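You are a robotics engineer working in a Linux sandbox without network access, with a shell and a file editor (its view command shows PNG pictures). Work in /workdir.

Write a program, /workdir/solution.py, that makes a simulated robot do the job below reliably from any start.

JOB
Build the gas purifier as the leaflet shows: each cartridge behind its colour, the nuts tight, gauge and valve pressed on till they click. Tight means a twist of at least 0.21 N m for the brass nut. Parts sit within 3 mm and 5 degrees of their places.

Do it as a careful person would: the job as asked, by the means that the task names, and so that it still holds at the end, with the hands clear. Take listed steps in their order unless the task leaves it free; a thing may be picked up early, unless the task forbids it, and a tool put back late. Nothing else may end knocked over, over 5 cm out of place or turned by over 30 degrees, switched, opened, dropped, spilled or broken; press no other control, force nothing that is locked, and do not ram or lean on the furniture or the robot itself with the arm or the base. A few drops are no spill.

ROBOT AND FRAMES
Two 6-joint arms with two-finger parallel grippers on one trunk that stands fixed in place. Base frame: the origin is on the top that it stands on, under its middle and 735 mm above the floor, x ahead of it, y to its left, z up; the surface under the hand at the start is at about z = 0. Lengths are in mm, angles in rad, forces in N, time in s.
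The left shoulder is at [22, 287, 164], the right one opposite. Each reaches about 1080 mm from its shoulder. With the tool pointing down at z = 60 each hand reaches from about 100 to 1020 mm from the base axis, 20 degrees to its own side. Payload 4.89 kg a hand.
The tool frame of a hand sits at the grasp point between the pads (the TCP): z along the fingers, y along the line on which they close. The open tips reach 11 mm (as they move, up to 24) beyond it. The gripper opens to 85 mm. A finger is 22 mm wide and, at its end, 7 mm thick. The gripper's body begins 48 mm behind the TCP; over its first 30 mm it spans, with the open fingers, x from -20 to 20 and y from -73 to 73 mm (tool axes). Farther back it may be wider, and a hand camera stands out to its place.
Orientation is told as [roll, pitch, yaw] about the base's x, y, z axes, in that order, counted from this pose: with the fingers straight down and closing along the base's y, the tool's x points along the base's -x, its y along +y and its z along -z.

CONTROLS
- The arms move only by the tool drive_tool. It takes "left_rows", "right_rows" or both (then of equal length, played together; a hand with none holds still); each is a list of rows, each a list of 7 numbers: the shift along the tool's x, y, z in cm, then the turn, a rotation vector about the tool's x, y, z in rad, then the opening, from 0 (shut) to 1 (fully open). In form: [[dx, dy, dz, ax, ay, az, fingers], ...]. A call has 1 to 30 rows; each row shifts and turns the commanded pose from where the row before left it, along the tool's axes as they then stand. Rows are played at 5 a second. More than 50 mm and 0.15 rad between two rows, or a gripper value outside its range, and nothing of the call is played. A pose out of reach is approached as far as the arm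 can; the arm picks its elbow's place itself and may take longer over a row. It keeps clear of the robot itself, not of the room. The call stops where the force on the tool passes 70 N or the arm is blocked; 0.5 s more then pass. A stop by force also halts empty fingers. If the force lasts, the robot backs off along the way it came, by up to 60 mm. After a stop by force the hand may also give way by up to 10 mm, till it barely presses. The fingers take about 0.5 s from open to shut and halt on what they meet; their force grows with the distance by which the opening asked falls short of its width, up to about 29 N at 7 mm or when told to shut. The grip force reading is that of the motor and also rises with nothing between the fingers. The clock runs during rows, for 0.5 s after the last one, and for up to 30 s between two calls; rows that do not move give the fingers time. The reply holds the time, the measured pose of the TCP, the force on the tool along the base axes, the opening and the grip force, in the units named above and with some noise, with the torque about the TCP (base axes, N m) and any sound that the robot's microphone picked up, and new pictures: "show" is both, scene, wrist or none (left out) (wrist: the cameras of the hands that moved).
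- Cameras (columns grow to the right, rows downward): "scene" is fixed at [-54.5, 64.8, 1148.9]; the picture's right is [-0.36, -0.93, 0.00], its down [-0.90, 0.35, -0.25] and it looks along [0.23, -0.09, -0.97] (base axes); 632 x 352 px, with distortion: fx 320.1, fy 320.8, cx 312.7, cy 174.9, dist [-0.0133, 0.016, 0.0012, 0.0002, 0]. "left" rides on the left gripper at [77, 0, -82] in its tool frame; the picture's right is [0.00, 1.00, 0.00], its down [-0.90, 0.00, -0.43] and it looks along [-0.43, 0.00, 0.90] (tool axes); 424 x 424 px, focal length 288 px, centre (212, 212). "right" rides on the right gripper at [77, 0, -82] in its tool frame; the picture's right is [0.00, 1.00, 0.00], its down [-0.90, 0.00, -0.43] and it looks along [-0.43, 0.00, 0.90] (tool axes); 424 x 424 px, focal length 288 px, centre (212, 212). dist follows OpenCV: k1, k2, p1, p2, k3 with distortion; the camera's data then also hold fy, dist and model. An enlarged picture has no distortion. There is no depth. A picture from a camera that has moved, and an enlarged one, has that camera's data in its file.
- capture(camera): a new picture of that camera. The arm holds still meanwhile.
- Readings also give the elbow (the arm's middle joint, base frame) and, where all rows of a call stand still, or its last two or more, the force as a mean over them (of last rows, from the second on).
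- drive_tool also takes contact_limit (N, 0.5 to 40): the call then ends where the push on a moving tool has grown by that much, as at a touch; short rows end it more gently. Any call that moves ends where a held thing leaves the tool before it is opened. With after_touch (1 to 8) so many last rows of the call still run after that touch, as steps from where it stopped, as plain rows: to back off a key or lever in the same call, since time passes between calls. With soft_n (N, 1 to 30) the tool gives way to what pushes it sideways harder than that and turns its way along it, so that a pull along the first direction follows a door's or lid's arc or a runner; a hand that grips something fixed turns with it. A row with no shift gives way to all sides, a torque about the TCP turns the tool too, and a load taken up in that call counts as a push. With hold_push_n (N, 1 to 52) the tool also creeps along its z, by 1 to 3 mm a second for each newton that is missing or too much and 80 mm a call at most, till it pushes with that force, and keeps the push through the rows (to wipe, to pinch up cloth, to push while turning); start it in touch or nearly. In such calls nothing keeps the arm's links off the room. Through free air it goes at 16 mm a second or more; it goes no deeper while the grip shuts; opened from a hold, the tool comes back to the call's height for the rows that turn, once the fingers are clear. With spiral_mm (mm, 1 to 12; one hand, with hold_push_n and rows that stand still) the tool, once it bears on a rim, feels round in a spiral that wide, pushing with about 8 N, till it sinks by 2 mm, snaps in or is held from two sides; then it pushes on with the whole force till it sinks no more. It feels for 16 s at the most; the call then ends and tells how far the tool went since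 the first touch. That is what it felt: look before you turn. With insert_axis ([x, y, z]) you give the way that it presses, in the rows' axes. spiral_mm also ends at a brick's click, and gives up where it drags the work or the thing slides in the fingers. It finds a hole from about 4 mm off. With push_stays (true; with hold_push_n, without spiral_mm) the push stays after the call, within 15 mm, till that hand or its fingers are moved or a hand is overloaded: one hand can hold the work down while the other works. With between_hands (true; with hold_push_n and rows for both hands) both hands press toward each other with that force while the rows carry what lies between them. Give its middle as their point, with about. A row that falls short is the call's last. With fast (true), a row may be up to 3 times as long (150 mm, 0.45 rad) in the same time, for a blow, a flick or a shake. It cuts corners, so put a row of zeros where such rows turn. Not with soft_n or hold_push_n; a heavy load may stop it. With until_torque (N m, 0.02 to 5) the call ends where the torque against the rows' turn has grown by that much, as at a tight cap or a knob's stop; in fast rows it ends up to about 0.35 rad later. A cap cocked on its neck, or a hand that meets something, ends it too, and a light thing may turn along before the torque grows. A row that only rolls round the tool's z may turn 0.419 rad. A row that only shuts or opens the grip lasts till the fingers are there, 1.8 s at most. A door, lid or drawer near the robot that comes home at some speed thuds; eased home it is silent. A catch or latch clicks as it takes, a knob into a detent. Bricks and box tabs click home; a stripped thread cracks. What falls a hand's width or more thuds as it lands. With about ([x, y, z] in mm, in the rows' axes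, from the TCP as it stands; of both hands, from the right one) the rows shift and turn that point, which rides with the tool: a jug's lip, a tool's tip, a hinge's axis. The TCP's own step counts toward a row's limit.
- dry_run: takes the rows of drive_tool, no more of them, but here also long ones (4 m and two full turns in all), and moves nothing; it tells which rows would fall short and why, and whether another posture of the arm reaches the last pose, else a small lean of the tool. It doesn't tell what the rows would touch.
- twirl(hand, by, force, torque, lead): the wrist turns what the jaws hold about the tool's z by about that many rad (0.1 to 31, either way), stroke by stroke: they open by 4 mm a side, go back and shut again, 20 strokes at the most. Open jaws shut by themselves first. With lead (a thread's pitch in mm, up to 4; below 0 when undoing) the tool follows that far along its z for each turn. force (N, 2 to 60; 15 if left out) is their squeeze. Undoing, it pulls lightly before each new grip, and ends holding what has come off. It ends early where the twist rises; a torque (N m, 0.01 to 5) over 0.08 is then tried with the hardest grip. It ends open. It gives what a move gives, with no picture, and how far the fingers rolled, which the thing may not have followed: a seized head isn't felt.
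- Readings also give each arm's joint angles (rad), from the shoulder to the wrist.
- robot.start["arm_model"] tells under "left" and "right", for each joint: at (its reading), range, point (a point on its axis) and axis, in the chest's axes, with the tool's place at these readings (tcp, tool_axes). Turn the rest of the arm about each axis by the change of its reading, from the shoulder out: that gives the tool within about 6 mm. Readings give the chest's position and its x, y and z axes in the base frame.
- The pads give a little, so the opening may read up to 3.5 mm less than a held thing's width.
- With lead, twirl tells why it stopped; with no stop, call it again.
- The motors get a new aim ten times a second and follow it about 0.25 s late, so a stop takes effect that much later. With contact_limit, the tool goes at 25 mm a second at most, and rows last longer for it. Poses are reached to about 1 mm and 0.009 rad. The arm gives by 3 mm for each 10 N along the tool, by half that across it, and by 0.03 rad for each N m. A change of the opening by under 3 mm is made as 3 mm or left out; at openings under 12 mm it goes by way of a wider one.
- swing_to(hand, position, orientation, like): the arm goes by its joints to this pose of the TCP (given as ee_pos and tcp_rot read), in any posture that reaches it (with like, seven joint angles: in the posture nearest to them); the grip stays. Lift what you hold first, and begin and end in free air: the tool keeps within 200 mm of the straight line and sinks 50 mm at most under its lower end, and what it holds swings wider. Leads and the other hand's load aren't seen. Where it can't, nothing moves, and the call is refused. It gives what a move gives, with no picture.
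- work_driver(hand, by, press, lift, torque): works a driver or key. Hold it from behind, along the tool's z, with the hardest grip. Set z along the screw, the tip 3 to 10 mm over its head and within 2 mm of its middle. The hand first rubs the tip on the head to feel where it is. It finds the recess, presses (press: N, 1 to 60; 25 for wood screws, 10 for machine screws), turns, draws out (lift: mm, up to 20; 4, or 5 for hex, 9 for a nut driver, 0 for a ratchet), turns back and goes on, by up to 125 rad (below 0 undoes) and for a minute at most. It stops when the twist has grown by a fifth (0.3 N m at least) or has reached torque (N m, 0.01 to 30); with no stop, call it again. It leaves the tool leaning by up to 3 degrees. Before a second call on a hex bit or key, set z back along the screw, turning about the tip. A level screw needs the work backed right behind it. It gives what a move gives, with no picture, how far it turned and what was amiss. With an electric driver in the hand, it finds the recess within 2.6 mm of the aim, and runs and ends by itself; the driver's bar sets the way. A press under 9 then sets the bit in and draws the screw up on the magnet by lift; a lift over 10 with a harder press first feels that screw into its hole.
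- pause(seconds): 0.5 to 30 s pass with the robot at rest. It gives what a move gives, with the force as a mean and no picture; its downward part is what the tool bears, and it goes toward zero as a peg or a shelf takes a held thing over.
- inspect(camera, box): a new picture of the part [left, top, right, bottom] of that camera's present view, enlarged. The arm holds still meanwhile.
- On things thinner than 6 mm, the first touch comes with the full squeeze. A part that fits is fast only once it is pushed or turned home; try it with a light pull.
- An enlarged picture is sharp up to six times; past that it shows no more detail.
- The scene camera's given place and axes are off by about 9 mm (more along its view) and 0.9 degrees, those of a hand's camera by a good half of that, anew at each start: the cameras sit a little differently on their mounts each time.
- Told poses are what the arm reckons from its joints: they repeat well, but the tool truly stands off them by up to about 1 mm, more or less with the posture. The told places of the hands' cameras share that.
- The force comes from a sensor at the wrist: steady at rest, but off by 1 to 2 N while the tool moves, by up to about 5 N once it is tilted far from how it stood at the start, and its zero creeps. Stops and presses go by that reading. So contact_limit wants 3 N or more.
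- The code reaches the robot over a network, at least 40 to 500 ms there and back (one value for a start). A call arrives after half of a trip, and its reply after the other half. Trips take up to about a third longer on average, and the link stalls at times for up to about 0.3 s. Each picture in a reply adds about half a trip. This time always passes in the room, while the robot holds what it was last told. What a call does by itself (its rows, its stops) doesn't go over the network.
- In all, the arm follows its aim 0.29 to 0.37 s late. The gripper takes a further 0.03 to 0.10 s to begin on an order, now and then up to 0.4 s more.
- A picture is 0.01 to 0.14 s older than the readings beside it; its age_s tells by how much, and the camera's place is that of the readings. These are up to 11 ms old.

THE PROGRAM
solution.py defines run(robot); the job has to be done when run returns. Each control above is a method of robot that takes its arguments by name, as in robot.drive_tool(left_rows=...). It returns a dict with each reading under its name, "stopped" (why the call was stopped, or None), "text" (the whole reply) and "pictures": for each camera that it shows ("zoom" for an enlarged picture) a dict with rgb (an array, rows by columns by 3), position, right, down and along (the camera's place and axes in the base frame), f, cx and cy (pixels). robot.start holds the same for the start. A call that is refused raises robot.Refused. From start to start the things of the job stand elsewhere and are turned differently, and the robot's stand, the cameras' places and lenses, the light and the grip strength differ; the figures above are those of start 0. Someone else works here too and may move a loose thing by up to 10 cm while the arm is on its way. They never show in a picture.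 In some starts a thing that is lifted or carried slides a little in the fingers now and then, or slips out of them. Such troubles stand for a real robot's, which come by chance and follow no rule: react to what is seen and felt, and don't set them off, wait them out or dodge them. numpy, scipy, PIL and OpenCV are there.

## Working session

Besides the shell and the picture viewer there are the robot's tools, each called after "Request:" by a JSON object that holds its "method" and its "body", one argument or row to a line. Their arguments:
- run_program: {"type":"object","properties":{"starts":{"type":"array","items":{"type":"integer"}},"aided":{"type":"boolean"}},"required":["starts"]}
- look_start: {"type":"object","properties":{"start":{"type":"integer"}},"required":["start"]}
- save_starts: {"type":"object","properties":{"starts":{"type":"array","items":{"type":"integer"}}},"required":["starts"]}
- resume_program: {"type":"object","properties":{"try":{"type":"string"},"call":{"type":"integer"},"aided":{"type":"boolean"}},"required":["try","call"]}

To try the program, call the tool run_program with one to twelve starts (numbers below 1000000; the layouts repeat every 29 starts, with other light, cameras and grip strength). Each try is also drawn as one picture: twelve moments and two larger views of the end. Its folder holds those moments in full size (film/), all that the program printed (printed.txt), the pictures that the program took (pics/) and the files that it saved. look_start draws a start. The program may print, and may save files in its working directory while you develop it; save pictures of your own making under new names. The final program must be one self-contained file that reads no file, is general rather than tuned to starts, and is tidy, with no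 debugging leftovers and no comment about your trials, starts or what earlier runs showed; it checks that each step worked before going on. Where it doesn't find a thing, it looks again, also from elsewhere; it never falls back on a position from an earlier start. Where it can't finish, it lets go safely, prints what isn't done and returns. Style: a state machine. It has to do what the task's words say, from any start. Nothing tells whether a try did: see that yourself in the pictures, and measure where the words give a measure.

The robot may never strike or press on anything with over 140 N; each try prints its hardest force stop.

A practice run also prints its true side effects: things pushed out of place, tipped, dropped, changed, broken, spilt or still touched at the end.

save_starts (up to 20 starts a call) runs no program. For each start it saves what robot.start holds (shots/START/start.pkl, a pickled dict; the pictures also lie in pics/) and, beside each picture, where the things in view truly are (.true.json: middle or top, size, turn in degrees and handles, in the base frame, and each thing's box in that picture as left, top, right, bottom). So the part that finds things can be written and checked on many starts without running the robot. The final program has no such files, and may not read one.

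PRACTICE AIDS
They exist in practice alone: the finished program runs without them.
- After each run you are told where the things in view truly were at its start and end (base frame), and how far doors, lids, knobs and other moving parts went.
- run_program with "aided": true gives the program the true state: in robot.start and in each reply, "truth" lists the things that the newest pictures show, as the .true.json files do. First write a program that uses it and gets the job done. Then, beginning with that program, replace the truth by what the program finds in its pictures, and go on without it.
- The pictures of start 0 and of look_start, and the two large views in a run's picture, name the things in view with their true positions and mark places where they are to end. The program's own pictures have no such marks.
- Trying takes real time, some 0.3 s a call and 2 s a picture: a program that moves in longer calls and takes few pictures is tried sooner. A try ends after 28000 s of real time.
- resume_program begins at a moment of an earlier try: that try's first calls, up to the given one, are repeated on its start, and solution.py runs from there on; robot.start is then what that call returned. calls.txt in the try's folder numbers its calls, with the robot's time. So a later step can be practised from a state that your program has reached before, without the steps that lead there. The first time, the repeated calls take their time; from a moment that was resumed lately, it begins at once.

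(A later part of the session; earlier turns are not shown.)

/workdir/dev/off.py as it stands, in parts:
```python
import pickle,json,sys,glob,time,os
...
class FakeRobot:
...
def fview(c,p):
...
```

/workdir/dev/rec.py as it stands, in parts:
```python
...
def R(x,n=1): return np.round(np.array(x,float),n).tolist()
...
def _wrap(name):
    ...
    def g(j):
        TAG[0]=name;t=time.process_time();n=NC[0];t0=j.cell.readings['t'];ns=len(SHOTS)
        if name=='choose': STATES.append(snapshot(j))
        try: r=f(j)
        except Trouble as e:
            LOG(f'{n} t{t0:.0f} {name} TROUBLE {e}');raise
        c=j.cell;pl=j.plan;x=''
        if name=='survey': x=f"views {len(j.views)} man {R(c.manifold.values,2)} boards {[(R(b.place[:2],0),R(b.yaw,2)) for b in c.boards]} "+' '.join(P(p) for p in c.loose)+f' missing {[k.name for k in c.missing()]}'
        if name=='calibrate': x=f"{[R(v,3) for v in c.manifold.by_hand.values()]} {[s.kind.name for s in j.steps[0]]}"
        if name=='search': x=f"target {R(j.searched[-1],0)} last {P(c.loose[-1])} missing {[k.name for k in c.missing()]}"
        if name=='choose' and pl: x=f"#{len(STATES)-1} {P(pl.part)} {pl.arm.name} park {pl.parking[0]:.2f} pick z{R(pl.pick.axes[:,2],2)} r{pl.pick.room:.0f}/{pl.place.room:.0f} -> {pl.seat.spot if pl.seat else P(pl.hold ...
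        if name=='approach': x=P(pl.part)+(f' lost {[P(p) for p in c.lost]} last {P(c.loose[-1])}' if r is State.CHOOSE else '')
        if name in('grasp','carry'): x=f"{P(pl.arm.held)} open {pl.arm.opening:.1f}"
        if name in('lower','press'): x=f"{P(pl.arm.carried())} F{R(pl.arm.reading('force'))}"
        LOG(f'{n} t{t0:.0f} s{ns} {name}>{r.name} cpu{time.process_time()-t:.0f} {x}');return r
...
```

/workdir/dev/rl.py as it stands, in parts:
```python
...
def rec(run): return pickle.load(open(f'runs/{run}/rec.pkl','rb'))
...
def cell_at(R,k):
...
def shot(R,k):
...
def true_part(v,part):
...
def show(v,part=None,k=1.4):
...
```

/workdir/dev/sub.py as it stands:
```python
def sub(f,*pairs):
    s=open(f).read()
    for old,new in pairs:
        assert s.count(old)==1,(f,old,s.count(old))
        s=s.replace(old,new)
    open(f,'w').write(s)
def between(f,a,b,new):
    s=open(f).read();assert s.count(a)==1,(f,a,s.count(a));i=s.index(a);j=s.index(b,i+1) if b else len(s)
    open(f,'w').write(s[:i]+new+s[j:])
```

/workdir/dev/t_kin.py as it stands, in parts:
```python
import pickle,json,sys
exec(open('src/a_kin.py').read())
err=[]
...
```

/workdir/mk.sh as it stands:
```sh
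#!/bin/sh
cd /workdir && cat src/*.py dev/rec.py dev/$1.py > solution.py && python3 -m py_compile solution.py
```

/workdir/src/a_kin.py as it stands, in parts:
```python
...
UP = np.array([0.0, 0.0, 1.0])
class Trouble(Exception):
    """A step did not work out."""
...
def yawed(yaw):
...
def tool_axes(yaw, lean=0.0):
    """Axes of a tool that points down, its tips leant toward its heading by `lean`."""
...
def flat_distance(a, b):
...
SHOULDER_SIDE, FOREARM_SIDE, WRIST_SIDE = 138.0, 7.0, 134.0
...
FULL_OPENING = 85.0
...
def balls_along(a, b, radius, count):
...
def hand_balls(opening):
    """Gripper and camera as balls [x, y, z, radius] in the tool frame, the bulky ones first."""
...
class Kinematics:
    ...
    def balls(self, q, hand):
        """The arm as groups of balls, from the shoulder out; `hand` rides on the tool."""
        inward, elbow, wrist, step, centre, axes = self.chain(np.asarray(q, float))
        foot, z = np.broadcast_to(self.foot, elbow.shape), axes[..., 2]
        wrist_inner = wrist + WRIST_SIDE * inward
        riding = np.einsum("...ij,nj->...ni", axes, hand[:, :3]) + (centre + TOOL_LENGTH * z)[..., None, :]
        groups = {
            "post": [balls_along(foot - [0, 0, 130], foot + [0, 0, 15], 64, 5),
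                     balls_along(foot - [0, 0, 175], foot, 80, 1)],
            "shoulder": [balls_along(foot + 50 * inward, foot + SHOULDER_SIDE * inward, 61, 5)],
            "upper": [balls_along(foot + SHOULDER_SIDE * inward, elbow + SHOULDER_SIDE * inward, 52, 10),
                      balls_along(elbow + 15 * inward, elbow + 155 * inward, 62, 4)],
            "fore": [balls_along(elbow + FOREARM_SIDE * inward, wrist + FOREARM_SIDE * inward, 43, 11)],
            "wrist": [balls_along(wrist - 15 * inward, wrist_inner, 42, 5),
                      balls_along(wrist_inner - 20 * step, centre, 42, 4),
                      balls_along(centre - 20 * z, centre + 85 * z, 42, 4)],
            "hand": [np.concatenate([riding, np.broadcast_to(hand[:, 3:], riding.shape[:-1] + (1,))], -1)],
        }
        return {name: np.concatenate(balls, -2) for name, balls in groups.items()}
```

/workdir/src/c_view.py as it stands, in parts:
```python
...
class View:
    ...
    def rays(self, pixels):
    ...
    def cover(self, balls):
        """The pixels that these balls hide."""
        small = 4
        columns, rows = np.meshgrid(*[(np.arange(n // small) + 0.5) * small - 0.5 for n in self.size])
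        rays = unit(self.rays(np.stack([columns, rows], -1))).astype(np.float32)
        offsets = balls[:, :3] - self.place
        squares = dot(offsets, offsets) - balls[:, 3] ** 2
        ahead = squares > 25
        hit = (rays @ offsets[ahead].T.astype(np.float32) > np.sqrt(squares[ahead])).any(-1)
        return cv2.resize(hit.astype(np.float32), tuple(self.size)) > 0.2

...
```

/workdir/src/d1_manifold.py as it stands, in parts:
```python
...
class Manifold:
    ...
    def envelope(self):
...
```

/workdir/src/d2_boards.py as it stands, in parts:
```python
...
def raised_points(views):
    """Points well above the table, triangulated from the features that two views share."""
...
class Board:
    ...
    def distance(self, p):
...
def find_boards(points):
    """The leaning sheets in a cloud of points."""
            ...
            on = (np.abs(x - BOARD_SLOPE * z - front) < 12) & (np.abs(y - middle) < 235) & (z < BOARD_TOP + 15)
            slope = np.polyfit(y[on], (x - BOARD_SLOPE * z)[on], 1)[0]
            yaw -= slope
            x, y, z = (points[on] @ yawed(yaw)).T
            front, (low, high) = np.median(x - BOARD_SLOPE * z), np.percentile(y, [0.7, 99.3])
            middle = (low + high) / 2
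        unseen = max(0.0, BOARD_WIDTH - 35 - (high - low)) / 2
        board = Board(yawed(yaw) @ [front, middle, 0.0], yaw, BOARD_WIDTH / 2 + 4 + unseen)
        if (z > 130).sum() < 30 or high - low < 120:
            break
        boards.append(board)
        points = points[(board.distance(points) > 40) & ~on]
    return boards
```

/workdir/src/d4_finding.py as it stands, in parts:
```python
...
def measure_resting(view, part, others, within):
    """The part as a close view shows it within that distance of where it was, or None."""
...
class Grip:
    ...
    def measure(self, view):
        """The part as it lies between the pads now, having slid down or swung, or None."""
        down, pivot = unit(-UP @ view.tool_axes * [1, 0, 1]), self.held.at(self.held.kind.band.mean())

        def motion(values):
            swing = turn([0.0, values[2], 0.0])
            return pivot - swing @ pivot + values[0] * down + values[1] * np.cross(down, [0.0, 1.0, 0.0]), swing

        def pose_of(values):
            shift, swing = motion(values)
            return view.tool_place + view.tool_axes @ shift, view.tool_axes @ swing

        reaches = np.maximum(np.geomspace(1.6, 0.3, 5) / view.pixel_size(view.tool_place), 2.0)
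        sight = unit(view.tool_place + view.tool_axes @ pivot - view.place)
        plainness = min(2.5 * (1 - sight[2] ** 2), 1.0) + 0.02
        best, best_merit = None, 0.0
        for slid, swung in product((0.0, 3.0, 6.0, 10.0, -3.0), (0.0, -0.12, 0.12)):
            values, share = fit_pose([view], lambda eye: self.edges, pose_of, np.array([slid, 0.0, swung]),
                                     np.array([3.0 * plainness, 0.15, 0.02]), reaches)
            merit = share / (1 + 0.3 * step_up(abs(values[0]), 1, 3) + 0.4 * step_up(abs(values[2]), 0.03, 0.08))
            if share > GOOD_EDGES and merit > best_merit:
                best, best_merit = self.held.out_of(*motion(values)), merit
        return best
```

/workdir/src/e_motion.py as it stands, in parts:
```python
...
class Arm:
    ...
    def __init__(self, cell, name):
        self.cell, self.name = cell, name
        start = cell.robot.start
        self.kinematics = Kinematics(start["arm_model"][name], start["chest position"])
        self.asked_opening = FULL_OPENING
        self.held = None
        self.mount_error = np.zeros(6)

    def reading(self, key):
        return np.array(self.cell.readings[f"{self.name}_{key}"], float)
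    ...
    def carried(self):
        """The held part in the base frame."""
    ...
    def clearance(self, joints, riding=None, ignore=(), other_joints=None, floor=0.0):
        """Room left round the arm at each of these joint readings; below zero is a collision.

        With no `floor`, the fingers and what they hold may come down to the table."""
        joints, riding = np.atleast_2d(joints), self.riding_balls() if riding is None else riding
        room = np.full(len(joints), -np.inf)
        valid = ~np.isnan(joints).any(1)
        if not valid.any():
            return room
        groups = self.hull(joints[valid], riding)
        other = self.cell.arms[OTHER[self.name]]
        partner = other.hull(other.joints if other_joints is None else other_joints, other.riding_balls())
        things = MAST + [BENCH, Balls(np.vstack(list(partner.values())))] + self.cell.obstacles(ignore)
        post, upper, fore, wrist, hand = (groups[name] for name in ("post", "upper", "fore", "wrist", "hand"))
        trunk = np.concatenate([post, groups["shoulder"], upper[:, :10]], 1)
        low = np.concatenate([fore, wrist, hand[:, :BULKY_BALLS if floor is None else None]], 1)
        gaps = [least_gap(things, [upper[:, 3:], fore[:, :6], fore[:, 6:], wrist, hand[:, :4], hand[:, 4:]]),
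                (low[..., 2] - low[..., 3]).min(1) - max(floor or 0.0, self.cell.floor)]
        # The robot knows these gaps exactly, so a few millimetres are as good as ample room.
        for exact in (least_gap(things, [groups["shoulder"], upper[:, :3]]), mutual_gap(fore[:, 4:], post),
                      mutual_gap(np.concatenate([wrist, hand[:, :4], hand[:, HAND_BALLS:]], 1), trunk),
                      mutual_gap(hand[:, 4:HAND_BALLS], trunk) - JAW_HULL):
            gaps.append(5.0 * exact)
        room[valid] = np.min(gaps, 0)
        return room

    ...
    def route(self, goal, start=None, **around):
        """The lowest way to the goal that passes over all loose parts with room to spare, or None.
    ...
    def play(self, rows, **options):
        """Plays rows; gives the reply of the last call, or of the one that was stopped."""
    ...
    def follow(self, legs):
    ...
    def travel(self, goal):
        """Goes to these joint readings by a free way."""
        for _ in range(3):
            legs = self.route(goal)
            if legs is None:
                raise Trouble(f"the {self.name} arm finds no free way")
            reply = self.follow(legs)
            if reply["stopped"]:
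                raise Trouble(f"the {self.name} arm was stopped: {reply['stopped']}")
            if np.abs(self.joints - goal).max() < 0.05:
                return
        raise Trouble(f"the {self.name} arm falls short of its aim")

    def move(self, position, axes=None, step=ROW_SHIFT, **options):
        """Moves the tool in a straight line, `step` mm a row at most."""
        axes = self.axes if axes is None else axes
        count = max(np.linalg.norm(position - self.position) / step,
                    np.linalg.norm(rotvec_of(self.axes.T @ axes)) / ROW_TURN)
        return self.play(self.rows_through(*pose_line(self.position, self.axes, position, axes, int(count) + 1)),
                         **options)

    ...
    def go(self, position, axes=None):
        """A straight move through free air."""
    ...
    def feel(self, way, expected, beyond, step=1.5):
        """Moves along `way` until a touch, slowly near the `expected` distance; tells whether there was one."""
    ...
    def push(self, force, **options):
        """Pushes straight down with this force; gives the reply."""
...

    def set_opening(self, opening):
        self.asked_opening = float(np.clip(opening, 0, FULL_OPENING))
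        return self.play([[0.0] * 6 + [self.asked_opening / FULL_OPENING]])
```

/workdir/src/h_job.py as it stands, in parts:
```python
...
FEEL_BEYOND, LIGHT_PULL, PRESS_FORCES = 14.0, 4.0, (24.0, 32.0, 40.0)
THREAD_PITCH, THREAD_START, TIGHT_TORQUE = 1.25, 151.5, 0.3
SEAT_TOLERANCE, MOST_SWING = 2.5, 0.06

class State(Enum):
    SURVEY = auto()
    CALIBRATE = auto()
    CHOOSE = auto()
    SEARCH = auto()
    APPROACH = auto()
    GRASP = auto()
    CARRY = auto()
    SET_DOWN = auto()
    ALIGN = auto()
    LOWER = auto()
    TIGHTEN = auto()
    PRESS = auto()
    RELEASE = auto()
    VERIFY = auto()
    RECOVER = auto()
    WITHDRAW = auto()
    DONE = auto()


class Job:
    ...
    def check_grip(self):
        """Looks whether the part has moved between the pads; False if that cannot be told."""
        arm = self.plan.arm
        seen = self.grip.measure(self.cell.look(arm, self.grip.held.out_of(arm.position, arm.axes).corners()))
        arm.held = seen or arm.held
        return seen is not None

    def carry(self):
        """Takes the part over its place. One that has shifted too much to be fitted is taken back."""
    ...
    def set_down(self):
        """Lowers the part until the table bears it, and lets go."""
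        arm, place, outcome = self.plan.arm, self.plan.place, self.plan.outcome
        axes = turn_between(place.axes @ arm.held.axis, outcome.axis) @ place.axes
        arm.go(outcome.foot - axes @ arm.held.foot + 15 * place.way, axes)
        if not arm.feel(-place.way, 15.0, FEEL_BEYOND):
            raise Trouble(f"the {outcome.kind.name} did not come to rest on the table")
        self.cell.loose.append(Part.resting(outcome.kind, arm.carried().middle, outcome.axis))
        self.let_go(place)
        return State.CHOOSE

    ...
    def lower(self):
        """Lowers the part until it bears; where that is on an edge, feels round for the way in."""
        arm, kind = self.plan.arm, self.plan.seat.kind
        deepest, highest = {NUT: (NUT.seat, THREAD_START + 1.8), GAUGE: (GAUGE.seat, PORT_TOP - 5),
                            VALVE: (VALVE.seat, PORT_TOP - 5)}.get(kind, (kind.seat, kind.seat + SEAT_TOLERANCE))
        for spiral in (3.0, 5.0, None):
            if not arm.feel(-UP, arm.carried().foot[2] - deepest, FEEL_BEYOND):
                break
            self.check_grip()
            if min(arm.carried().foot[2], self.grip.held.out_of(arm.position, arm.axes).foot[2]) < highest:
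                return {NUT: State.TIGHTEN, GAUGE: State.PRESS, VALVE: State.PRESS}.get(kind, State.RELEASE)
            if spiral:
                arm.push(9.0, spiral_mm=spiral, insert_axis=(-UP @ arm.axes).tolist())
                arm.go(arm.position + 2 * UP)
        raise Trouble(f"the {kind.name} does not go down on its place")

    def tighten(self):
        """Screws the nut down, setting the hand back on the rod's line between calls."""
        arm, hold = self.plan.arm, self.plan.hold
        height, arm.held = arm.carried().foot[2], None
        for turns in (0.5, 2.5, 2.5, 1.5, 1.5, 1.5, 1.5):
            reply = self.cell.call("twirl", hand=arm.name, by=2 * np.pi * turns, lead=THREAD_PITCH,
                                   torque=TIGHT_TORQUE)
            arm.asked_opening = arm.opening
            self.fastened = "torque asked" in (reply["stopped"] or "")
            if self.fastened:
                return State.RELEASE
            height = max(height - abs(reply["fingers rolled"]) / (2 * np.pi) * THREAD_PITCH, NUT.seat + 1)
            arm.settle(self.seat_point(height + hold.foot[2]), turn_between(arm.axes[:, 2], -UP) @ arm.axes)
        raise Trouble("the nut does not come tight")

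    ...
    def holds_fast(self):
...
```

View /workdir/v/a.png

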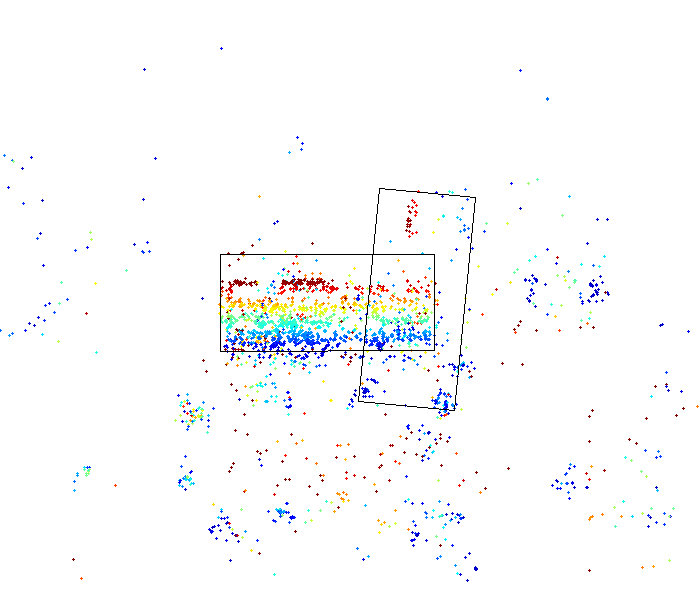

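```bash
cd /workdir && cat > /tmp/p.py <<'EOF'
import sys;sys.path.insert(0,'dev')
from sub import *
sub('src/d2_boards.py',('''        if (z > 130).sum() < 30 or high - low < 120:
            break
''','''        patches = np.unique(np.column_stack([y, z]) // 40, axis=0, return_counts=True)[1]
        spine = board.place + np.linspace([95.0, -190.0, 50.0], [95.0, 190.0, 50.0], 12) @ yawed(yaw).T
        if (z > 130).sum() < 30 or (patches > 1).sum() < 12 or any(b.distance(spine).min() < 0 for b in boards):
            break
'''))
sub('src/a_kin.py',('''"shoulder": [balls_along(foot + 50 * inward, foot + SHOULDER_SIDE * inward, 61, 5)],''',
'''"shoulder": [balls_along(foot + 50 * inward, foot + SHOULDER_SIDE * inward, 61, 5),
                         balls_along(foot + 162 * inward - 25 * UP, foot, 37, 1)],'''))
sub('src/d4_finding.py',('product((0.0, 3.0, 6.0, 10.0, -3.0), (0.0, -0.12, 0.12))','product(np.arange(-3.0, 25.0, 3.0), (0.0, -0.12, 0.12))'))
sub('src/e_motion.py',
('''        valid = ~np.isnan(joints).any(1)
''','''        valid = (joints[:, 0] > self.turning_range[0]) & (joints[:, 0] < self.turning_range[1])
'''),
('''        self.mount_error = np.zeros(6)
''','''        self.mount_error = np.zeros(6)
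        self.turning_range = [-np.pi, np.pi]
'''),
('''            legs = self.route(goal)
            if legs is None:
                raise Trouble(f"the {self.name} arm finds no free way")
            reply = self.follow(legs)
            if reply["stopped"]:
                raise Trouble(f"the {self.name} arm was stopped: {reply['stopped']}")
''','''            start, legs = self.joints, self.route(goal)
            if legs is None:
                raise Trouble(f"the {self.name} arm finds no free way")
            stopped = self.follow(legs)["stopped"]
            if stopped:
                self.back_off(np.vstack([start, *legs]), "upper arm" in stopped)
                raise Trouble(f"the {self.name} arm was stopped: {stopped}")
'''),
('''    def move(self, position''','''    def back_off(self, path, for_good):
        """Goes back a little along the path on which the arm was stopped; `for_good`, it never turns so far again."""
        stop = self.joints
        reached = int(np.abs(path - stop).max(1).argmin())
        self.follow([path[max(reached - 12, 0):reached + 1][::-1]])
        if for_good and abs(stop[0] - self.joints[0]) > 0.05:
            self.turning_range[int(stop[0] > self.joints[0])] = (stop[0] + self.joints[0]) / 2

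    def move(self, position'''),
('''    def set_opening(self''','''    def free_roll(self, most):
        """How far the tool can roll about its own z, up to `most`, which tells the way."""
        rolls = np.linspace(0, most, 9)
        joints = self.joints + rolls[1:, None] * np.eye(6)[5]
        free = (np.abs(joints[:, 5]) < self.kinematics.limits[5, 1] - 0.1) & (
            self.clearance(joints, hand_balls(self.opening), floor=None) > 0)
        return float(rolls[np.argmin(np.append(free, False))])

    def roll(self, angle, **options):
        count = int(abs(angle) / 0.2) + 1
        return self.play([[0.0] * 5 + [angle / count, self.asked_opening / FULL_OPENING]] * count, **options)

    def set_opening(self'''))
sub('src/h_job.py',
('    TIGHTEN = auto()\n','    THREAD = auto()\n    TIGHTEN = auto()\n'),
('THREAD_PITCH, THREAD_START, TIGHT_TORQUE = 1.25, 151.5, 0.3','THREAD_PITCH, THREAD_START, TIGHT_TORQUE = 1.25, 151.5, 0.3\nSTARTING_PUSH, STARTING_TURN = 6.0, 2.0'),
('{NUT: State.TIGHTEN,','{NUT: State.THREAD,'),
('''+ 15 * place.way, axes)
        if not arm.feel(-place.way, 15.0, FEEL_BEYOND):''','''+ 30 * place.way, axes)
        if not arm.feel(-place.way, 30.0, FEEL_BEYOND):'''),
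('''    def tighten(self):
''','''    def thread(self):
        """Starts the nut under a light push, and keeps hold of it until a light pull shows that it has caught."""
        arm = self.plan.arm
        for _ in range(2):
            arm.push(STARTING_PUSH)
            ahead = arm.free_roll(STARTING_TURN)
            back = arm.free_roll(ahead - STARTING_TURN)
            for angle in filter(None, (back, ahead - back)):
                arm.roll(angle, hold_push_n=STARTING_PUSH)
            if self.holds_fast():
                return State.TIGHTEN
        raise Trouble("the nut does not catch the thread")

    def tighten(self):
'''),
('''        arm, hold = self.plan.arm, self.plan.hold
        height, arm.held = arm.carried().foot[2], None
        for turns in (0.5, 2.5, 2.5, 1.5, 1.5, 1.5, 1.5):''','''        arm, hold = self.plan.arm, self.plan.hold
        height, arm.held = THREAD_START - 0.4, None
        for turns in (0.5, 2.5, 2.5, 1.5, 1.5, 1.5, 1.5):'''),
('''                return State.RELEASE
            height = max''','''                return State.RELEASE
            if "nothing" in (reply["stopped"] or ""):
                break
            height = max'''),
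('''        arm = self.plan.arm
        for _ in range(14):
            arm.go(arm.position + 1.0 * UP)
            if arm.reading("force")[2] < -LIGHT_PULL:
                return True
''','''        """Whether the part in the hand stands a light pull."""
        arm = self.plan.arm
        for _ in range(14):
            arm.go(arm.position + 1.0 * UP)
            if arm.reading("force")[2] < -LIGHT_PULL:
                arm.go(arm.position - 1.5 * UP)
                return True
'''))
sub('dev/rec.py',("if name in('lower','press')","if name in('lower','press','thread')"))
EOF
python3 /tmp/p.py; cat > dev/t_brd2.py <<'EOF'
exec(open('dev/rl.py').read())
for d in sorted(sum((glob.glob(f'runs/{a}*/rec.pkl') for a in sys.argv[1:]),[])):
    run=d.split('/')[1];R=rec(run)
    if not R['states']: continue
    c=cell_at(R,0);V=[]
    for p in [p for p in R['shots'] if p['tag']=='survey'][-18:]:
        p=dict(p);p['rgb']=cv2.imdecode(p['rgb'],1);V.append(fview(c,p))
    P=raised_points(V);P=P[c.manifold.envelope().distance(P)>20]
    print(run,[(b.place[:2].round().tolist(),round(b.yaw,2),round(b.half_width)) for b in find_boards(P)],'was',len(c.boards),flush=True)
EOF
(python3 dev/t_brd2.py 028 > /tmp/o1.txt 2>&1 & python3 dev/t_brd2.py 024_start23 026 > /tmp/o2.txt 2>&1; wait); cat /tmp/o1.txt /tmp/o2.txt | sed 's/np.float64//g'
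```

```text
028_start10 [([454.0, 56.0], (6.11), 214)] was 1
028_start11 [([491.0, -7.0], (6.25), 214)] was 1
028_start12 [([489.0, -69.0], (0.11), 214)] was 1
028_start13 [([483.0, -103.0], (6.25), 214)] was 1
028_start14 [([447.0, -34.0], (0.0), 214)] was 1
028_start15 [([456.0, -94.0], (0.05), 214)] was 1
028_start22 [([490.0, -102.0], (6.17), 214)] was 1
028_start24 [([437.0, -118.0], (0.08), 214)] was 1
028_start5 [([511.0, -20.0], (6.27), 214)] was 1
028_start6 [([498.0, 45.0], (0.0), 214)] was 2
024_start23 [([344.0, 264.0], (2.49), 214)] was 1
026_start0 [([501.0, -103.0], (-0.01), 214)] was 1
026_start1 [([486.0, 5.0], (0.03), 214)] was 1
026_start15 [([456.0, -94.0], (0.05), 214)] was 1
026_start19 [([504.0, 3.0], (0.04), 214)] was 1
026_start20 [([475.0, 97.0], (6.18), 214)] was 1
026_start22 [([490.0, -102.0], (6.17), 214)] was 1
026_start24 [([437.0, -118.0], (0.11), 214)] was 1
026_start3 [([474.0, -141.0], (0.12), 214)] was 1
026_start4 [([471.0, -171.0], (6.21), 214)] was 1
026_start7 [([483.0, -82.0], (0.02), 214)] was 1
```

```bash
cd /workdir && cat > /tmp/q.py <<'EOF'
exec(open('dev/rl.py').read())
ims=[]
for run,k in(('028_start12',89),('028_start12',94),('028_start15',94)):
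    R=rec(run);c,v=shot(R,k);p=min([p for p in c.loose+c.lost if p.kind is NUT],key=lambda p:flat_distance(p.middle,v.tool_place))
    ims.append(show(v,p,1.0));print(p.middle,v.tool_place,v.tool_axes[:,2])
cv2.imwrite('v/a.png',np.hstack(ims))
EOF
python3 /tmp/q.py
```

```text
[ 180.70833333 -373.41666667    8.5       ] [ 218.9 -351.1  105.4] [-0.41741101 -0.24120277 -0.87613143]
[ 181.41666667 -373.41666667    8.5       ] [ 200.  -372.1   56.3] [-0.47696455 -0.00163677 -0.87893069]
[ 135.29166667 -324.            8.5       ] [ 164.5 -292.7  105.4] [-0.34337349 -0.34039543 -0.87535285]
```

View /workdir/v/a.png

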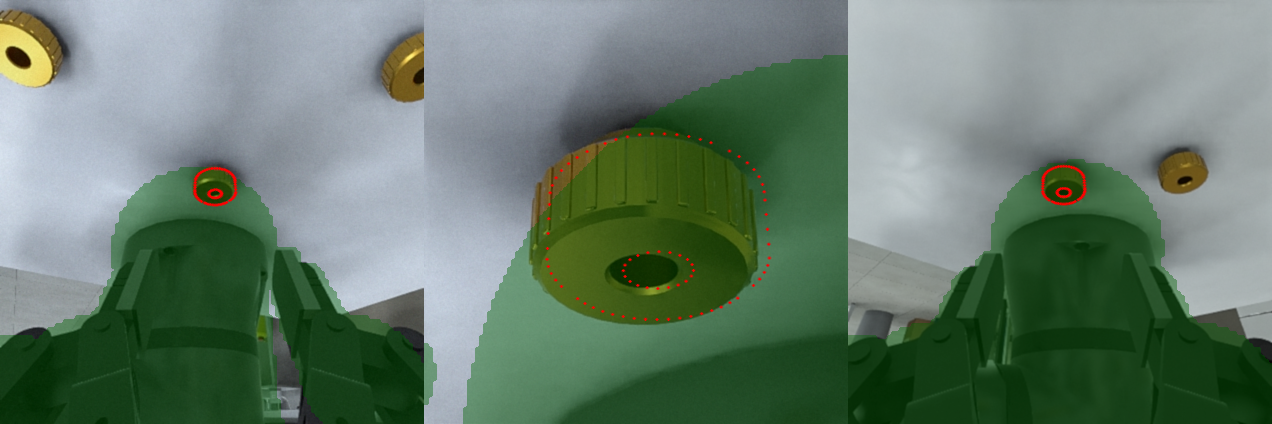

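```bash
cd /workdir && cat > /tmp/p.py <<'EOF'
import sys;sys.path.insert(0,'dev')
from sub import *
sub('src/c_view.py',('''        """The pixels that these balls hide."""''','''        """The pixels that these balls hide, where they stand over the table."""'''),
('''        ahead = squares > 25
        hit = (rays @ offsets[ahead].T.astype(np.float32) > np.sqrt(squares[ahead])).any(-1)
''','''        along, squares = rays @ offsets[squares > 25].T.astype(np.float32), squares[squares > 25].astype(np.float32)
        entry = along - np.sqrt(np.maximum(along ** 2 - squares, 0))
        hit = ((along > np.sqrt(squares)) & (entry * rays[..., 2:] > -self.place[2])).any(-1)
'''))
EOF
python3 /tmp/p.py; cat >> /tmp/q.py <<'EOF'
for run,k in(('028_start12',89),('028_start12',94),('028_start15',94)):
    R=rec(run);c,v=shot(R,k);p=min([p for p in c.loose+c.lost if p.kind is NUT],key=lambda p:flat_distance(p.middle,v.tool_place))
    m=measure_resting(v,p,[],8);print(m and m.middle,true_part(v,p)['centre'])
EOF
python3 /tmp/q.py | tail -3; ./mk.sh full
```

```text
[ 181.06336969 -371.8864179     8.5       ] [181.0, -372.0, 9.0]
[ 180.9057074  -371.45204562    8.5       ] [181.0, -372.0, 9.0]
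[ 135.74108918 -324.24155467    8.5       ] [136.0, -324.0, 9.0]
```

Request:
{"method": "run_program", "body": {
  "starts": [6,11,16,17,18,25,26,28],
  "aided": true
}}

```text
start 6: the program ran to its end; ended at 1382 s after 527 calls; force stops 0; side effects: none; picture: runs/030_start6/film.png
truly, at the start (base frame, mm): drying cartridge middle [151.0, 267.0, 42.0], turned -96.0 degrees; column sleeve middle [371.0, 319.0, 50.0], turned -22.0 degrees; column lid middle [63.0, -252.0, 11.0], turned -112.0 degrees; oxygen cartridge middle [241.0, 327.0, 42.0], turned 130.0 degrees; column sleeve middle [237.0, 516.0, 50.0], turned 111.0 degrees; column lid middle [416.0, -29.0, 11.0], turned 155.0 degrees; carbon cartridge middle [175.0, 139.0, 42.0], turned -72.0 degrees; column sleeve middle [413.0, 172.0, 50.0], turned -126.0 degrees; column lid middle [233.0, -446.0, 11.0], turned 9.0 degrees; brass nut middle [335.0, -158.0, 9.0], turned 129.0 degrees; brass nut middle [129.0, -134.0, 9.0], turned -93.0 degrees; brass nut middle [170.0, -216.0, 9.0], turned -62.0 degrees; pressure gauge middle [395.0, -192.0, 18.0], turned -87.0 degrees; relief valve middle [468.0, -226.0, 20.0], turned -109.0 degrees; purifier leaflet middle [591.0, 42.0, 133.0], turned -90.0 degrees; pellet case middle [620.0, -370.0, 9.0], turned -8.0 degrees
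truly, at the end (base frame, mm): drying cartridge middle [304.0, 109.0, 80.0], turned 174.0 degrees; column sleeve middle [305.0, 110.0, 80.0], turned -36.0 degrees; column lid middle [304.0, -50.0, 133.0], turned -127.0 degrees; oxygen cartridge middle [304.0, 29.0, 80.0], turned 115.0 degrees; column sleeve middle [304.0, -50.0, 80.0], turned 96.0 degrees; column lid middle [305.0, 30.0, 133.0], turned 155.0 degrees; carbon cartridge middle [304.0, -50.0, 80.0], turned -42.0 degrees; column sleeve middle [305.0, 30.0, 80.0], turned -111.0 degrees; column lid middle [304.0, 110.0, 133.0], turned 69.0 degrees; brass nut middle [304.0, 30.0, 152.0], turned 7.0 degrees; brass nut middle [304.0, 110.0, 152.0], turned -143.0 degrees; brass nut middle [304.0, -50.0, 152.0], turned -88.0 degrees; pressure gauge middle [240.0, 70.0, 53.0], turned -101.0 degrees; relief valve middle [240.0, -10.0, 55.0], turned -109.0 degrees
The purifier is built.

start 11: the program ran to its end; ended at 1365 s after 532 calls; force stops 0; side effects: none; picture: runs/030_start11/film.png
truly, at the start (base frame, mm): drying cartridge middle [103.0, 243.0, 42.0], turned -104.0 degrees; column sleeve middle [404.0, 115.0, 50.0], turned 167.0 degrees; column lid middle [323.0, -276.0, 11.0], turned 107.0 degrees; oxygen cartridge middle [334.0, 333.0, 42.0], turned -126.0 degrees; column sleeve middle [442.0, 321.0, 50.0], turned -90.0 degrees; column lid middle [157.0, -304.0, 11.0], turned -78.0 degrees; carbon cartridge middle [357.0, 229.0, 42.0], turned 18.0 degrees; column sleeve middle [132.0, 62.0, 50.0], turned 117.0 degrees; column lid middle [194.0, -456.0, 11.0], turned 122.0 degrees; brass nut middle [195.0, -140.0, 9.0], turned -53.0 degrees; brass nut middle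 [191.0, -207.0, 9.0], turned -98.0 degrees; brass nut middle [230.0, -318.0, 9.0], turned -105.0 degrees; pressure gauge middle [313.0, -195.0, 18.0], turned 12.0 degrees; relief valve middle [397.0, -152.0, 20.0], turned -126.0 degrees; pellet case middle [620.0, -370.0, 9.0], turned -8.0 degrees; purifier leaflet middle [585.0, -9.0, 133.0], turned -92.0 degrees
truly, at the end (base frame, mm): drying cartridge middle [304.0, 109.0, 80.0], turned -164.0 degrees; column sleeve middle [305.0, 30.0, 80.0], turned -178.0 degrees; column lid middle [304.0, -50.0, 133.0], turned 107.0 degrees; oxygen cartridge middle [303.0, 30.0, 80.0], turned -141.0 degrees; column sleeve middle [303.0, 110.0, 80.0], turned -90.0 degrees; column lid middle [304.0, 29.0, 133.0], turned -93.0 degrees; carbon cartridge middle [304.0, -50.0, 80.0], turned -27.0 degrees; column sleeve middle [304.0, -50.0, 80.0], turned 100.0 degrees; column lid middle [304.0, 109.0, 133.0], turned -178.0 degrees; brass nut middle [304.0, 110.0, 152.0], turned -91.0 degrees; brass nut middle [304.0, -50.0, 152.0], turned -128.0 degrees; brass nut middle [304.0, 30.0, 152.0], turned -136.0 degrees; pressure gauge middle [240.0, 70.0, 53.0], turned -3.0 degrees; relief valve middle [240.0, -10.0, 55.0], turned -125.0 degrees
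The purifier is built.

start 16: the program ran to its end; ended at 1352 s after 548 calls; force stops 0; side effects: none; picture: runs/030_start16/film.png
truly, at the start (base frame, mm): drying cartridge middle [298.0, 344.0, 42.0], turned -91.0 degrees; column sleeve middle [318.0, 425.0, 50.0], turned 119.0 degrees; column lid middle [137.0, 21.0, 11.0], turned 119.0 degrees; oxygen cartridge middle [219.0, 299.0, 42.0], turned 134.0 degrees; column sleeve middle [140.0, 188.0, 50.0], turned 118.0 degrees; column lid middle [416.0, -87.0, 11.0], turned -160.0 degrees; carbon cartridge middle [338.0, 194.0, 42.0], turned 132.0 degrees; column sleeve middle [425.0, 273.0, 50.0], turned -94.0 degrees; column lid middle [387.0, -286.0, 11.0], turned 53.0 degrees; brass nut middle [178.0, -120.0, 9.0], turned -112.0 degrees; brass nut middle [111.0, -217.0, 9.0], turned -109.0 degrees; brass nut middle [286.0, -340.0, 9.0], turned -114.0 degrees; pressure gauge middle [288.0, -257.0, 18.0], turned -71.0 degrees; relief valve middle [405.0, -191.0, 20.0], turned -83.0 degrees; purifier leaflet middle [589.0, -75.0, 133.0], turned -91.0 degrees; strontium ball middle [652.0, 725.0, 27.0], turned 180.0 degrees
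truly, at the end (base frame, mm): drying cartridge middle [304.0, 110.0, 80.0], turned -106.0 degrees; column sleeve middle [305.0, 29.0, 80.0], turned -135.0 degrees; column lid middle [304.0, 29.0, 133.0], turned 14.0 degrees; oxygen cartridge middle [304.0, 29.0, 80.0], turned 133.0 degrees; column sleeve middle [304.0, -49.0, 80.0], turned 72.0 degrees; column lid middle [304.0, 110.0, 133.0], turned -149.0 degrees; carbon cartridge middle [304.0, -50.0, 80.0], turned 147.0 degrees; column sleeve middle [304.0, 111.0, 80.0], turned -109.0 degrees; column lid middle [304.0, -50.0, 133.0], turned 113.0 degrees; brass nut middle [304.0, 110.0, 152.0], turned -145.0 degrees; brass nut middle [304.0, 30.0, 152.0], turned -169.0 degrees; brass nut middle [304.0, -50.0, 152.0], turned -85.0 degrees; pressure gauge middle [240.0, 70.0, 53.0], turned -86.0 degrees; relief valve middle [240.0, -10.0, 55.0], turned -83.0 degrees
lower: the oxygen cartridge does not go down on its place
The purifier is built.

start 17: the program ran to its end; ended at 1283 s after 516 calls; force stops 0; side effects: none; picture: runs/030_start17/film.png
truly, at the start (base frame, mm): drying cartridge middle [222.0, 203.0, 42.0], turned -79.0 degrees; column sleeve middle [423.0, 135.0, 50.0], turned -102.0 degrees; column lid middle [336.0, -477.0, 11.0], turned -139.0 degrees; oxygen cartridge middle [196.0, 291.0, 42.0], turned -58.0 degrees; column sleeve middle [313.0, 464.0, 50.0], turned -79.0 degrees; column lid middle [129.0, -216.0, 11.0], turned -113.0 degrees; carbon cartridge middle [235.0, 131.0, 42.0], turned -158.0 degrees; column sleeve middle [404.0, -80.0, 50.0], turned -110.0 degrees; column lid middle [118.0, -299.0, 11.0], turned -29.0 degrees; brass nut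 middle [168.0, -117.0, 9.0], turned -126.0 degrees; brass nut middle [282.0, -296.0, 9.0], turned -157.0 degrees; brass nut middle [240.0, -361.0, 9.0], turned 60.0 degrees; pressure gauge middle [348.0, -236.0, 18.0], turned -94.0 degrees; relief valve middle [274.0, -224.0, 20.0], turned -85.0 degrees; purifier leaflet middle [588.0, -111.0, 133.0], turned -87.0 degrees; strontium ball middle [580.0, 675.0, 27.0], turned 180.0 degrees
truly, at the end (base frame, mm): drying cartridge middle [303.0, 60.0, 80.0], turned -95.0 degrees; column sleeve middle [304.0, -20.0, 80.0], turned -86.0 degrees; column lid middle [304.0, 60.0, 133.0], turned -48.0 degrees; oxygen cartridge middle [304.0, -21.0, 80.0], turned -88.0 degrees; column sleeve middle [304.0, -100.0, 80.0], turned 41.0 degrees; column lid middle [304.0, -20.0, 133.0], turned -98.0 degrees; carbon cartridge middle [305.0, -100.0, 80.0], turned 171.0 degrees; column sleeve middle [305.0, 60.0, 80.0], turned -110.0 degrees; column lid middle [304.0, -100.0, 133.0], turned -44.0 degrees; brass nut middle [304.0, 60.0, 152.0], turned -115.0 degrees; brass nut middle [304.0, -100.0, 152.0], turned -80.0 degrees; brass nut middle [304.0, -20.0, 152.0], turned 39.0 degrees; pressure gauge middle [240.0, 20.0, 53.0], turned -109.0 degrees; relief valve middle [240.0, -60.0, 55.0], turned -85.0 degrees
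The purifier is built.

start 18: the program ran to its end; ended at 2003 s after 907 calls; force stops 0; side effects: none; picture: runs/030_start18/film.png
truly, at the start (base frame, mm): drying cartridge middle [225.0, 262.0, 42.0], turned -52.0 degrees; column sleeve middle [175.0, -76.0, 50.0], turned -137.0 degrees; column lid middle [365.0, -241.0, 11.0], turned 39.0 degrees; column sleeve middle [83.0, -65.0, 50.0], turned 159.0 degrees; column lid middle [231.0, -407.0, 11.0], turned -114.0 degrees; carbon cartridge middle [307.0, 124.0, 42.0], turned 18.0 degrees; column sleeve middle [436.0, 156.0, 50.0], turned 114.0 degrees; column lid middle [158.0, -314.0, 11.0], turned -23.0 degrees; brass nut middle [177.0, -192.0, 9.0], turned -62.0 degrees; brass nut middle [126.0, -210.0, 9.0], turned -96.0 degrees; brass nut middle [309.0, -432.0, 9.0], turned -74.0 degrees; pressure gauge middle [287.0, -315.0, 18.0], turned -91.0 degrees; relief valve middle [415.0, -393.0, 14.0], turned -45.0 degrees; purifier leaflet middle [555.0, -119.0, 133.0], turned -87.0 degrees; strontium ball middle [580.0, 625.0, 27.0], turned 180.0 degrees; strontium ball middle [652.0, 625.0, 27.0], turned 180.0 degrees
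truly, at the end (base frame, mm): drying cartridge middle [304.0, 10.0, 80.0], turned -81.0 degrees; column sleeve middle [305.0, -70.0, 80.0], turned -122.0 degrees; column lid middle [304.0, -69.0, 133.0], turned -20.0 degrees; oxygen cartridge middle [303.0, -70.0, 80.0], turned 146.0 degrees; column sleeve middle [304.0, 10.0, 80.0], turned 82.0 degrees; column lid middle [304.0, 10.0, 133.0], turned 94.0 degrees; carbon cartridge middle [304.0, -150.0, 80.0], turned 3.0 degrees; column sleeve middle [304.0, -149.0, 80.0], turned 112.0 degrees; column lid middle [304.0, -150.0, 133.0], turned -103.0 degrees; brass nut middle [304.0, -150.0, 152.0], turned -101.0 degrees; brass nut middle [304.0, -70.0, 152.0], turned 146.0 degrees; brass nut middle [304.0, 10.0, 152.0], turned -127.0 degrees; pressure gauge middle [240.0, -30.0, 53.0], turned -91.0 degrees; relief valve middle [454.0, -363.0, 14.0], turned -164.0 degrees
carry: the lid slipped out of the fingers
lower: the lid does not go down on its place
lower: the lid does not go down on its place
lower: the lid does not go down on its place
lower: the lid does not go down on its place
lower: the lid does not go down on its place
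carry: the lid has shifted in the fingers
lower: the lid does not go down on its place
lower: the lid does not go down on its place
lower: the lid does not go down on its place
lower: the lid does not go down on its place
carry: the lid slipped out of the fingers
carry: the lid has shifted in the fingers
Not done: relief valve.

start 25: the program ran to its end; ended at 1446 s after 566 calls; force stops 0; side effects: none; picture: runs/030_start25/film.png
truly, at the start (base frame, mm): drying cartridge middle [345.0, 135.0, 42.0], turned -52.0 degrees; column sleeve middle [85.0, 175.0, 50.0], turned 69.0 degrees; column lid middle [118.0, -92.0, 11.0], turned 72.0 degrees; oxygen cartridge middle [324.0, 286.0, 42.0], turned 137.0 degrees; column sleeve middle [154.0, 8.0, 50.0], turned -149.0 degrees; column lid middle [46.0, -252.0, 11.0], turned -32.0 degrees; carbon cartridge middle [280.0, 209.0, 42.0], turned -105.0 degrees; column sleeve middle [156.0, 153.0, 50.0], turned 93.0 degrees; column lid middle [485.0, -452.0, 11.0], turned -31.0 degrees; brass nut middle [173.0, -236.0, 9.0], turned -63.0 degrees; brass nut middle [226.0, -321.0, 9.0], turned -139.0 degrees; brass nut middle [225.0, -423.0, 9.0], turned -122.0 degrees; pressure gauge middle [323.0, -327.0, 18.0], turned -70.0 degrees; relief valve middle [467.0, -320.0, 20.0], turned -71.0 degrees; purifier leaflet middle [566.0, -20.0, 133.0], turned -94.0 degrees; pellet case middle [620.0, -470.0, 9.0], turned -8.0 degrees
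truly, at the end (base frame, mm): drying cartridge middle [303.0, 10.0, 80.0], turned -68.0 degrees; column sleeve middle [304.0, -149.0, 80.0], turned 39.0 degrees; column lid middle [304.0, 10.0, 133.0], turned 41.0 degrees; oxygen cartridge middle [304.0, -71.0, 80.0], turned 106.0 degrees; column sleeve middle [304.0, -70.0, 80.0], turned -119.0 degrees; column lid middle [304.0, -70.0, 133.0], turned -32.0 degrees; carbon cartridge middle [304.0, -149.0, 80.0], turned -166.0 degrees; column sleeve middle [304.0, 9.0, 80.0], turned 123.0 degrees; column lid middle [304.0, -150.0, 133.0], turned 28.0 degrees; brass nut middle [304.0, -70.0, 152.0], turned -86.0 degrees; brass nut middle [304.0, -150.0, 152.0], turned 172.0 degrees; brass nut middle [304.0, 10.0, 152.0], turned -112.0 degrees; pressure gauge middle [240.0, -30.0, 53.0], turned -69.0 degrees; relief valve middle [240.0, -110.0, 55.0], turned -61.0 degrees
The purifier is built.

start 26: the program ran to its end; ended at 1573 s after 564 calls; force stops 0; side effects: none; picture: runs/030_start26/film.png
truly, at the start (base frame, mm): drying cartridge middle [171.0, 172.0, 42.0], turned 155.0 degrees; column sleeve middle [418.0, 221.0, 50.0], turned -92.0 degrees; column lid middle [455.0, -475.0, 11.0], turned 53.0 degrees; column sleeve middle [181.0, 71.0, 50.0], turned 118.0 degrees; column lid middle [410.0, -352.0, 11.0], turned 90.0 degrees; carbon cartridge middle [291.0, 192.0, 42.0], turned 166.0 degrees; column sleeve middle [413.0, 398.0, 50.0], turned -61.0 degrees; column lid middle [154.0, -186.0, 11.0], turned -102.0 degrees; brass nut middle [290.0, -206.0, 9.0], turned 17.0 degrees; brass nut middle [228.0, -281.0, 9.0], turned 92.0 degrees; brass nut middle [155.0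, -337.0, 9.0], turned -123.0 degrees; pressure gauge middle [303.0, -264.0, 18.0], turned -82.0 degrees; relief valve middle [333.0, -371.0, 14.0], turned -101.0 degrees; purifier leaflet middle [577.0, -131.0, 133.0], turned -90.0 degrees; strontium ball middle [652.0, 675.0, 27.0], turned 180.0 degrees; strontium ball middle [580.0, 675.0, 27.0], turned 180.0 degrees
truly, at the end (base frame, mm): drying cartridge middle [304.0, 59.0, 80.0], turned 140.0 degrees; column sleeve middle [304.0, -20.0, 80.0], turned -92.0 degrees; column lid middle [303.0, -20.0, 133.0], turned 128.0 degrees; oxygen cartridge middle [305.0, -21.0, 80.0], turned -18.0 degrees; column sleeve middle [304.0, -100.0, 80.0], turned 103.0 degrees; column lid middle [304.0, 60.0, 133.0], turned 164.0 degrees; carbon cartridge middle [304.0, -100.0, 80.0], turned 135.0 degrees; column sleeve middle [304.0, 60.0, 80.0], turned 44.0 degrees; column lid middle [304.0, -100.0, 133.0], turned -87.0 degrees; brass nut middle [304.0, 60.0, 152.0], turned -57.0 degrees; brass nut middle [304.0, -100.0, 152.0], turned 45.0 degrees; brass nut middle [304.0, -20.0, 152.0], turned -42.0 degrees; pressure gauge middle [240.0, 20.0, 53.0], turned -82.0 degrees; relief valve middle [240.0, -60.0, 55.0], turned 150.0 degrees
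The purifier is built.

start 28: the program ran to its end; ended at 1420 s after 523 calls; force stops 0; side effects: none; picture: runs/030_start28/film.png
truly, at the start (base frame, mm): drying cartridge middle [327.0, 151.0, 42.0], turned 120.0 degrees; column sleeve middle [165.0, -178.0, 50.0], turned -88.0 degrees; column lid middle [191.0, -377.0, 11.0], turned 178.0 degrees; oxygen cartridge middle [290.0, 274.0, 42.0], turned -92.0 degrees; column sleeve middle [87.0, 183.0, 50.0], turned -6.0 degrees; carbon cartridge middle [129.0, -43.0, 42.0], turned 41.0 degrees; column sleeve middle [152.0, 273.0, 50.0], turned 118.0 degrees; column lid middle [362.0, -553.0, 11.0], turned -60.0 degrees; brass nut middle [234.0, -317.0, 9.0], turned -101.0 degrees; brass nut middle [377.0, -296.0, 9.0], turned 42.0 degrees; brass nut middle [236.0, -485.0, 9.0], turned -115.0 degrees; pressure gauge middle [323.0, -359.0, 18.0], turned -63.0 degrees; relief valve middle [398.0, -435.0, 20.0], turned -90.0 degrees; purifier leaflet middle [578.0, -166.0, 133.0], turned -95.0 degrees; pellet case middle [620.0, -520.0, 9.0], turned -8.0 degrees
truly, at the end (base frame, mm): drying cartridge middle [304.0, -39.0, 80.0], turned 105.0 degrees; column sleeve middle [304.0, -40.0, 80.0], turned -88.0 degrees; column lid middle [304.0, -40.0, 133.0], turned 177.0 degrees; oxygen cartridge middle [305.0, -120.0, 80.0], turned -77.0 degrees; column sleeve middle [305.0, -200.0, 80.0], turned -36.0 degrees; column lid middle [304.0, -200.0, 133.0], turned 9.0 degrees; carbon cartridge middle [305.0, -200.0, 80.0], turned 10.0 degrees; column sleeve middle [304.0, -120.0, 80.0], turned 58.0 degrees; column lid middle [304.0, -120.0, 133.0], turned 46.0 degrees; brass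 nut middle [304.0, -200.0, 152.0], turned -141.0 degrees; brass nut middle [304.0, -40.0, 152.0], turned 32.0 degrees; brass nut middle [304.0, -120.0, 152.0], turned -123.0 degrees; pressure gauge middle [240.0, -80.0, 53.0], turned -48.0 degrees; relief valve middle [240.0, -160.0, 55.0], turned -60.0 degrees
truly, parts that move: brown sample box lid flap turns from 90 (shut) to 0 (open) degrees: 0 at the start, 0 to 0 on the way, 0 at the end
The purifier is built.
```

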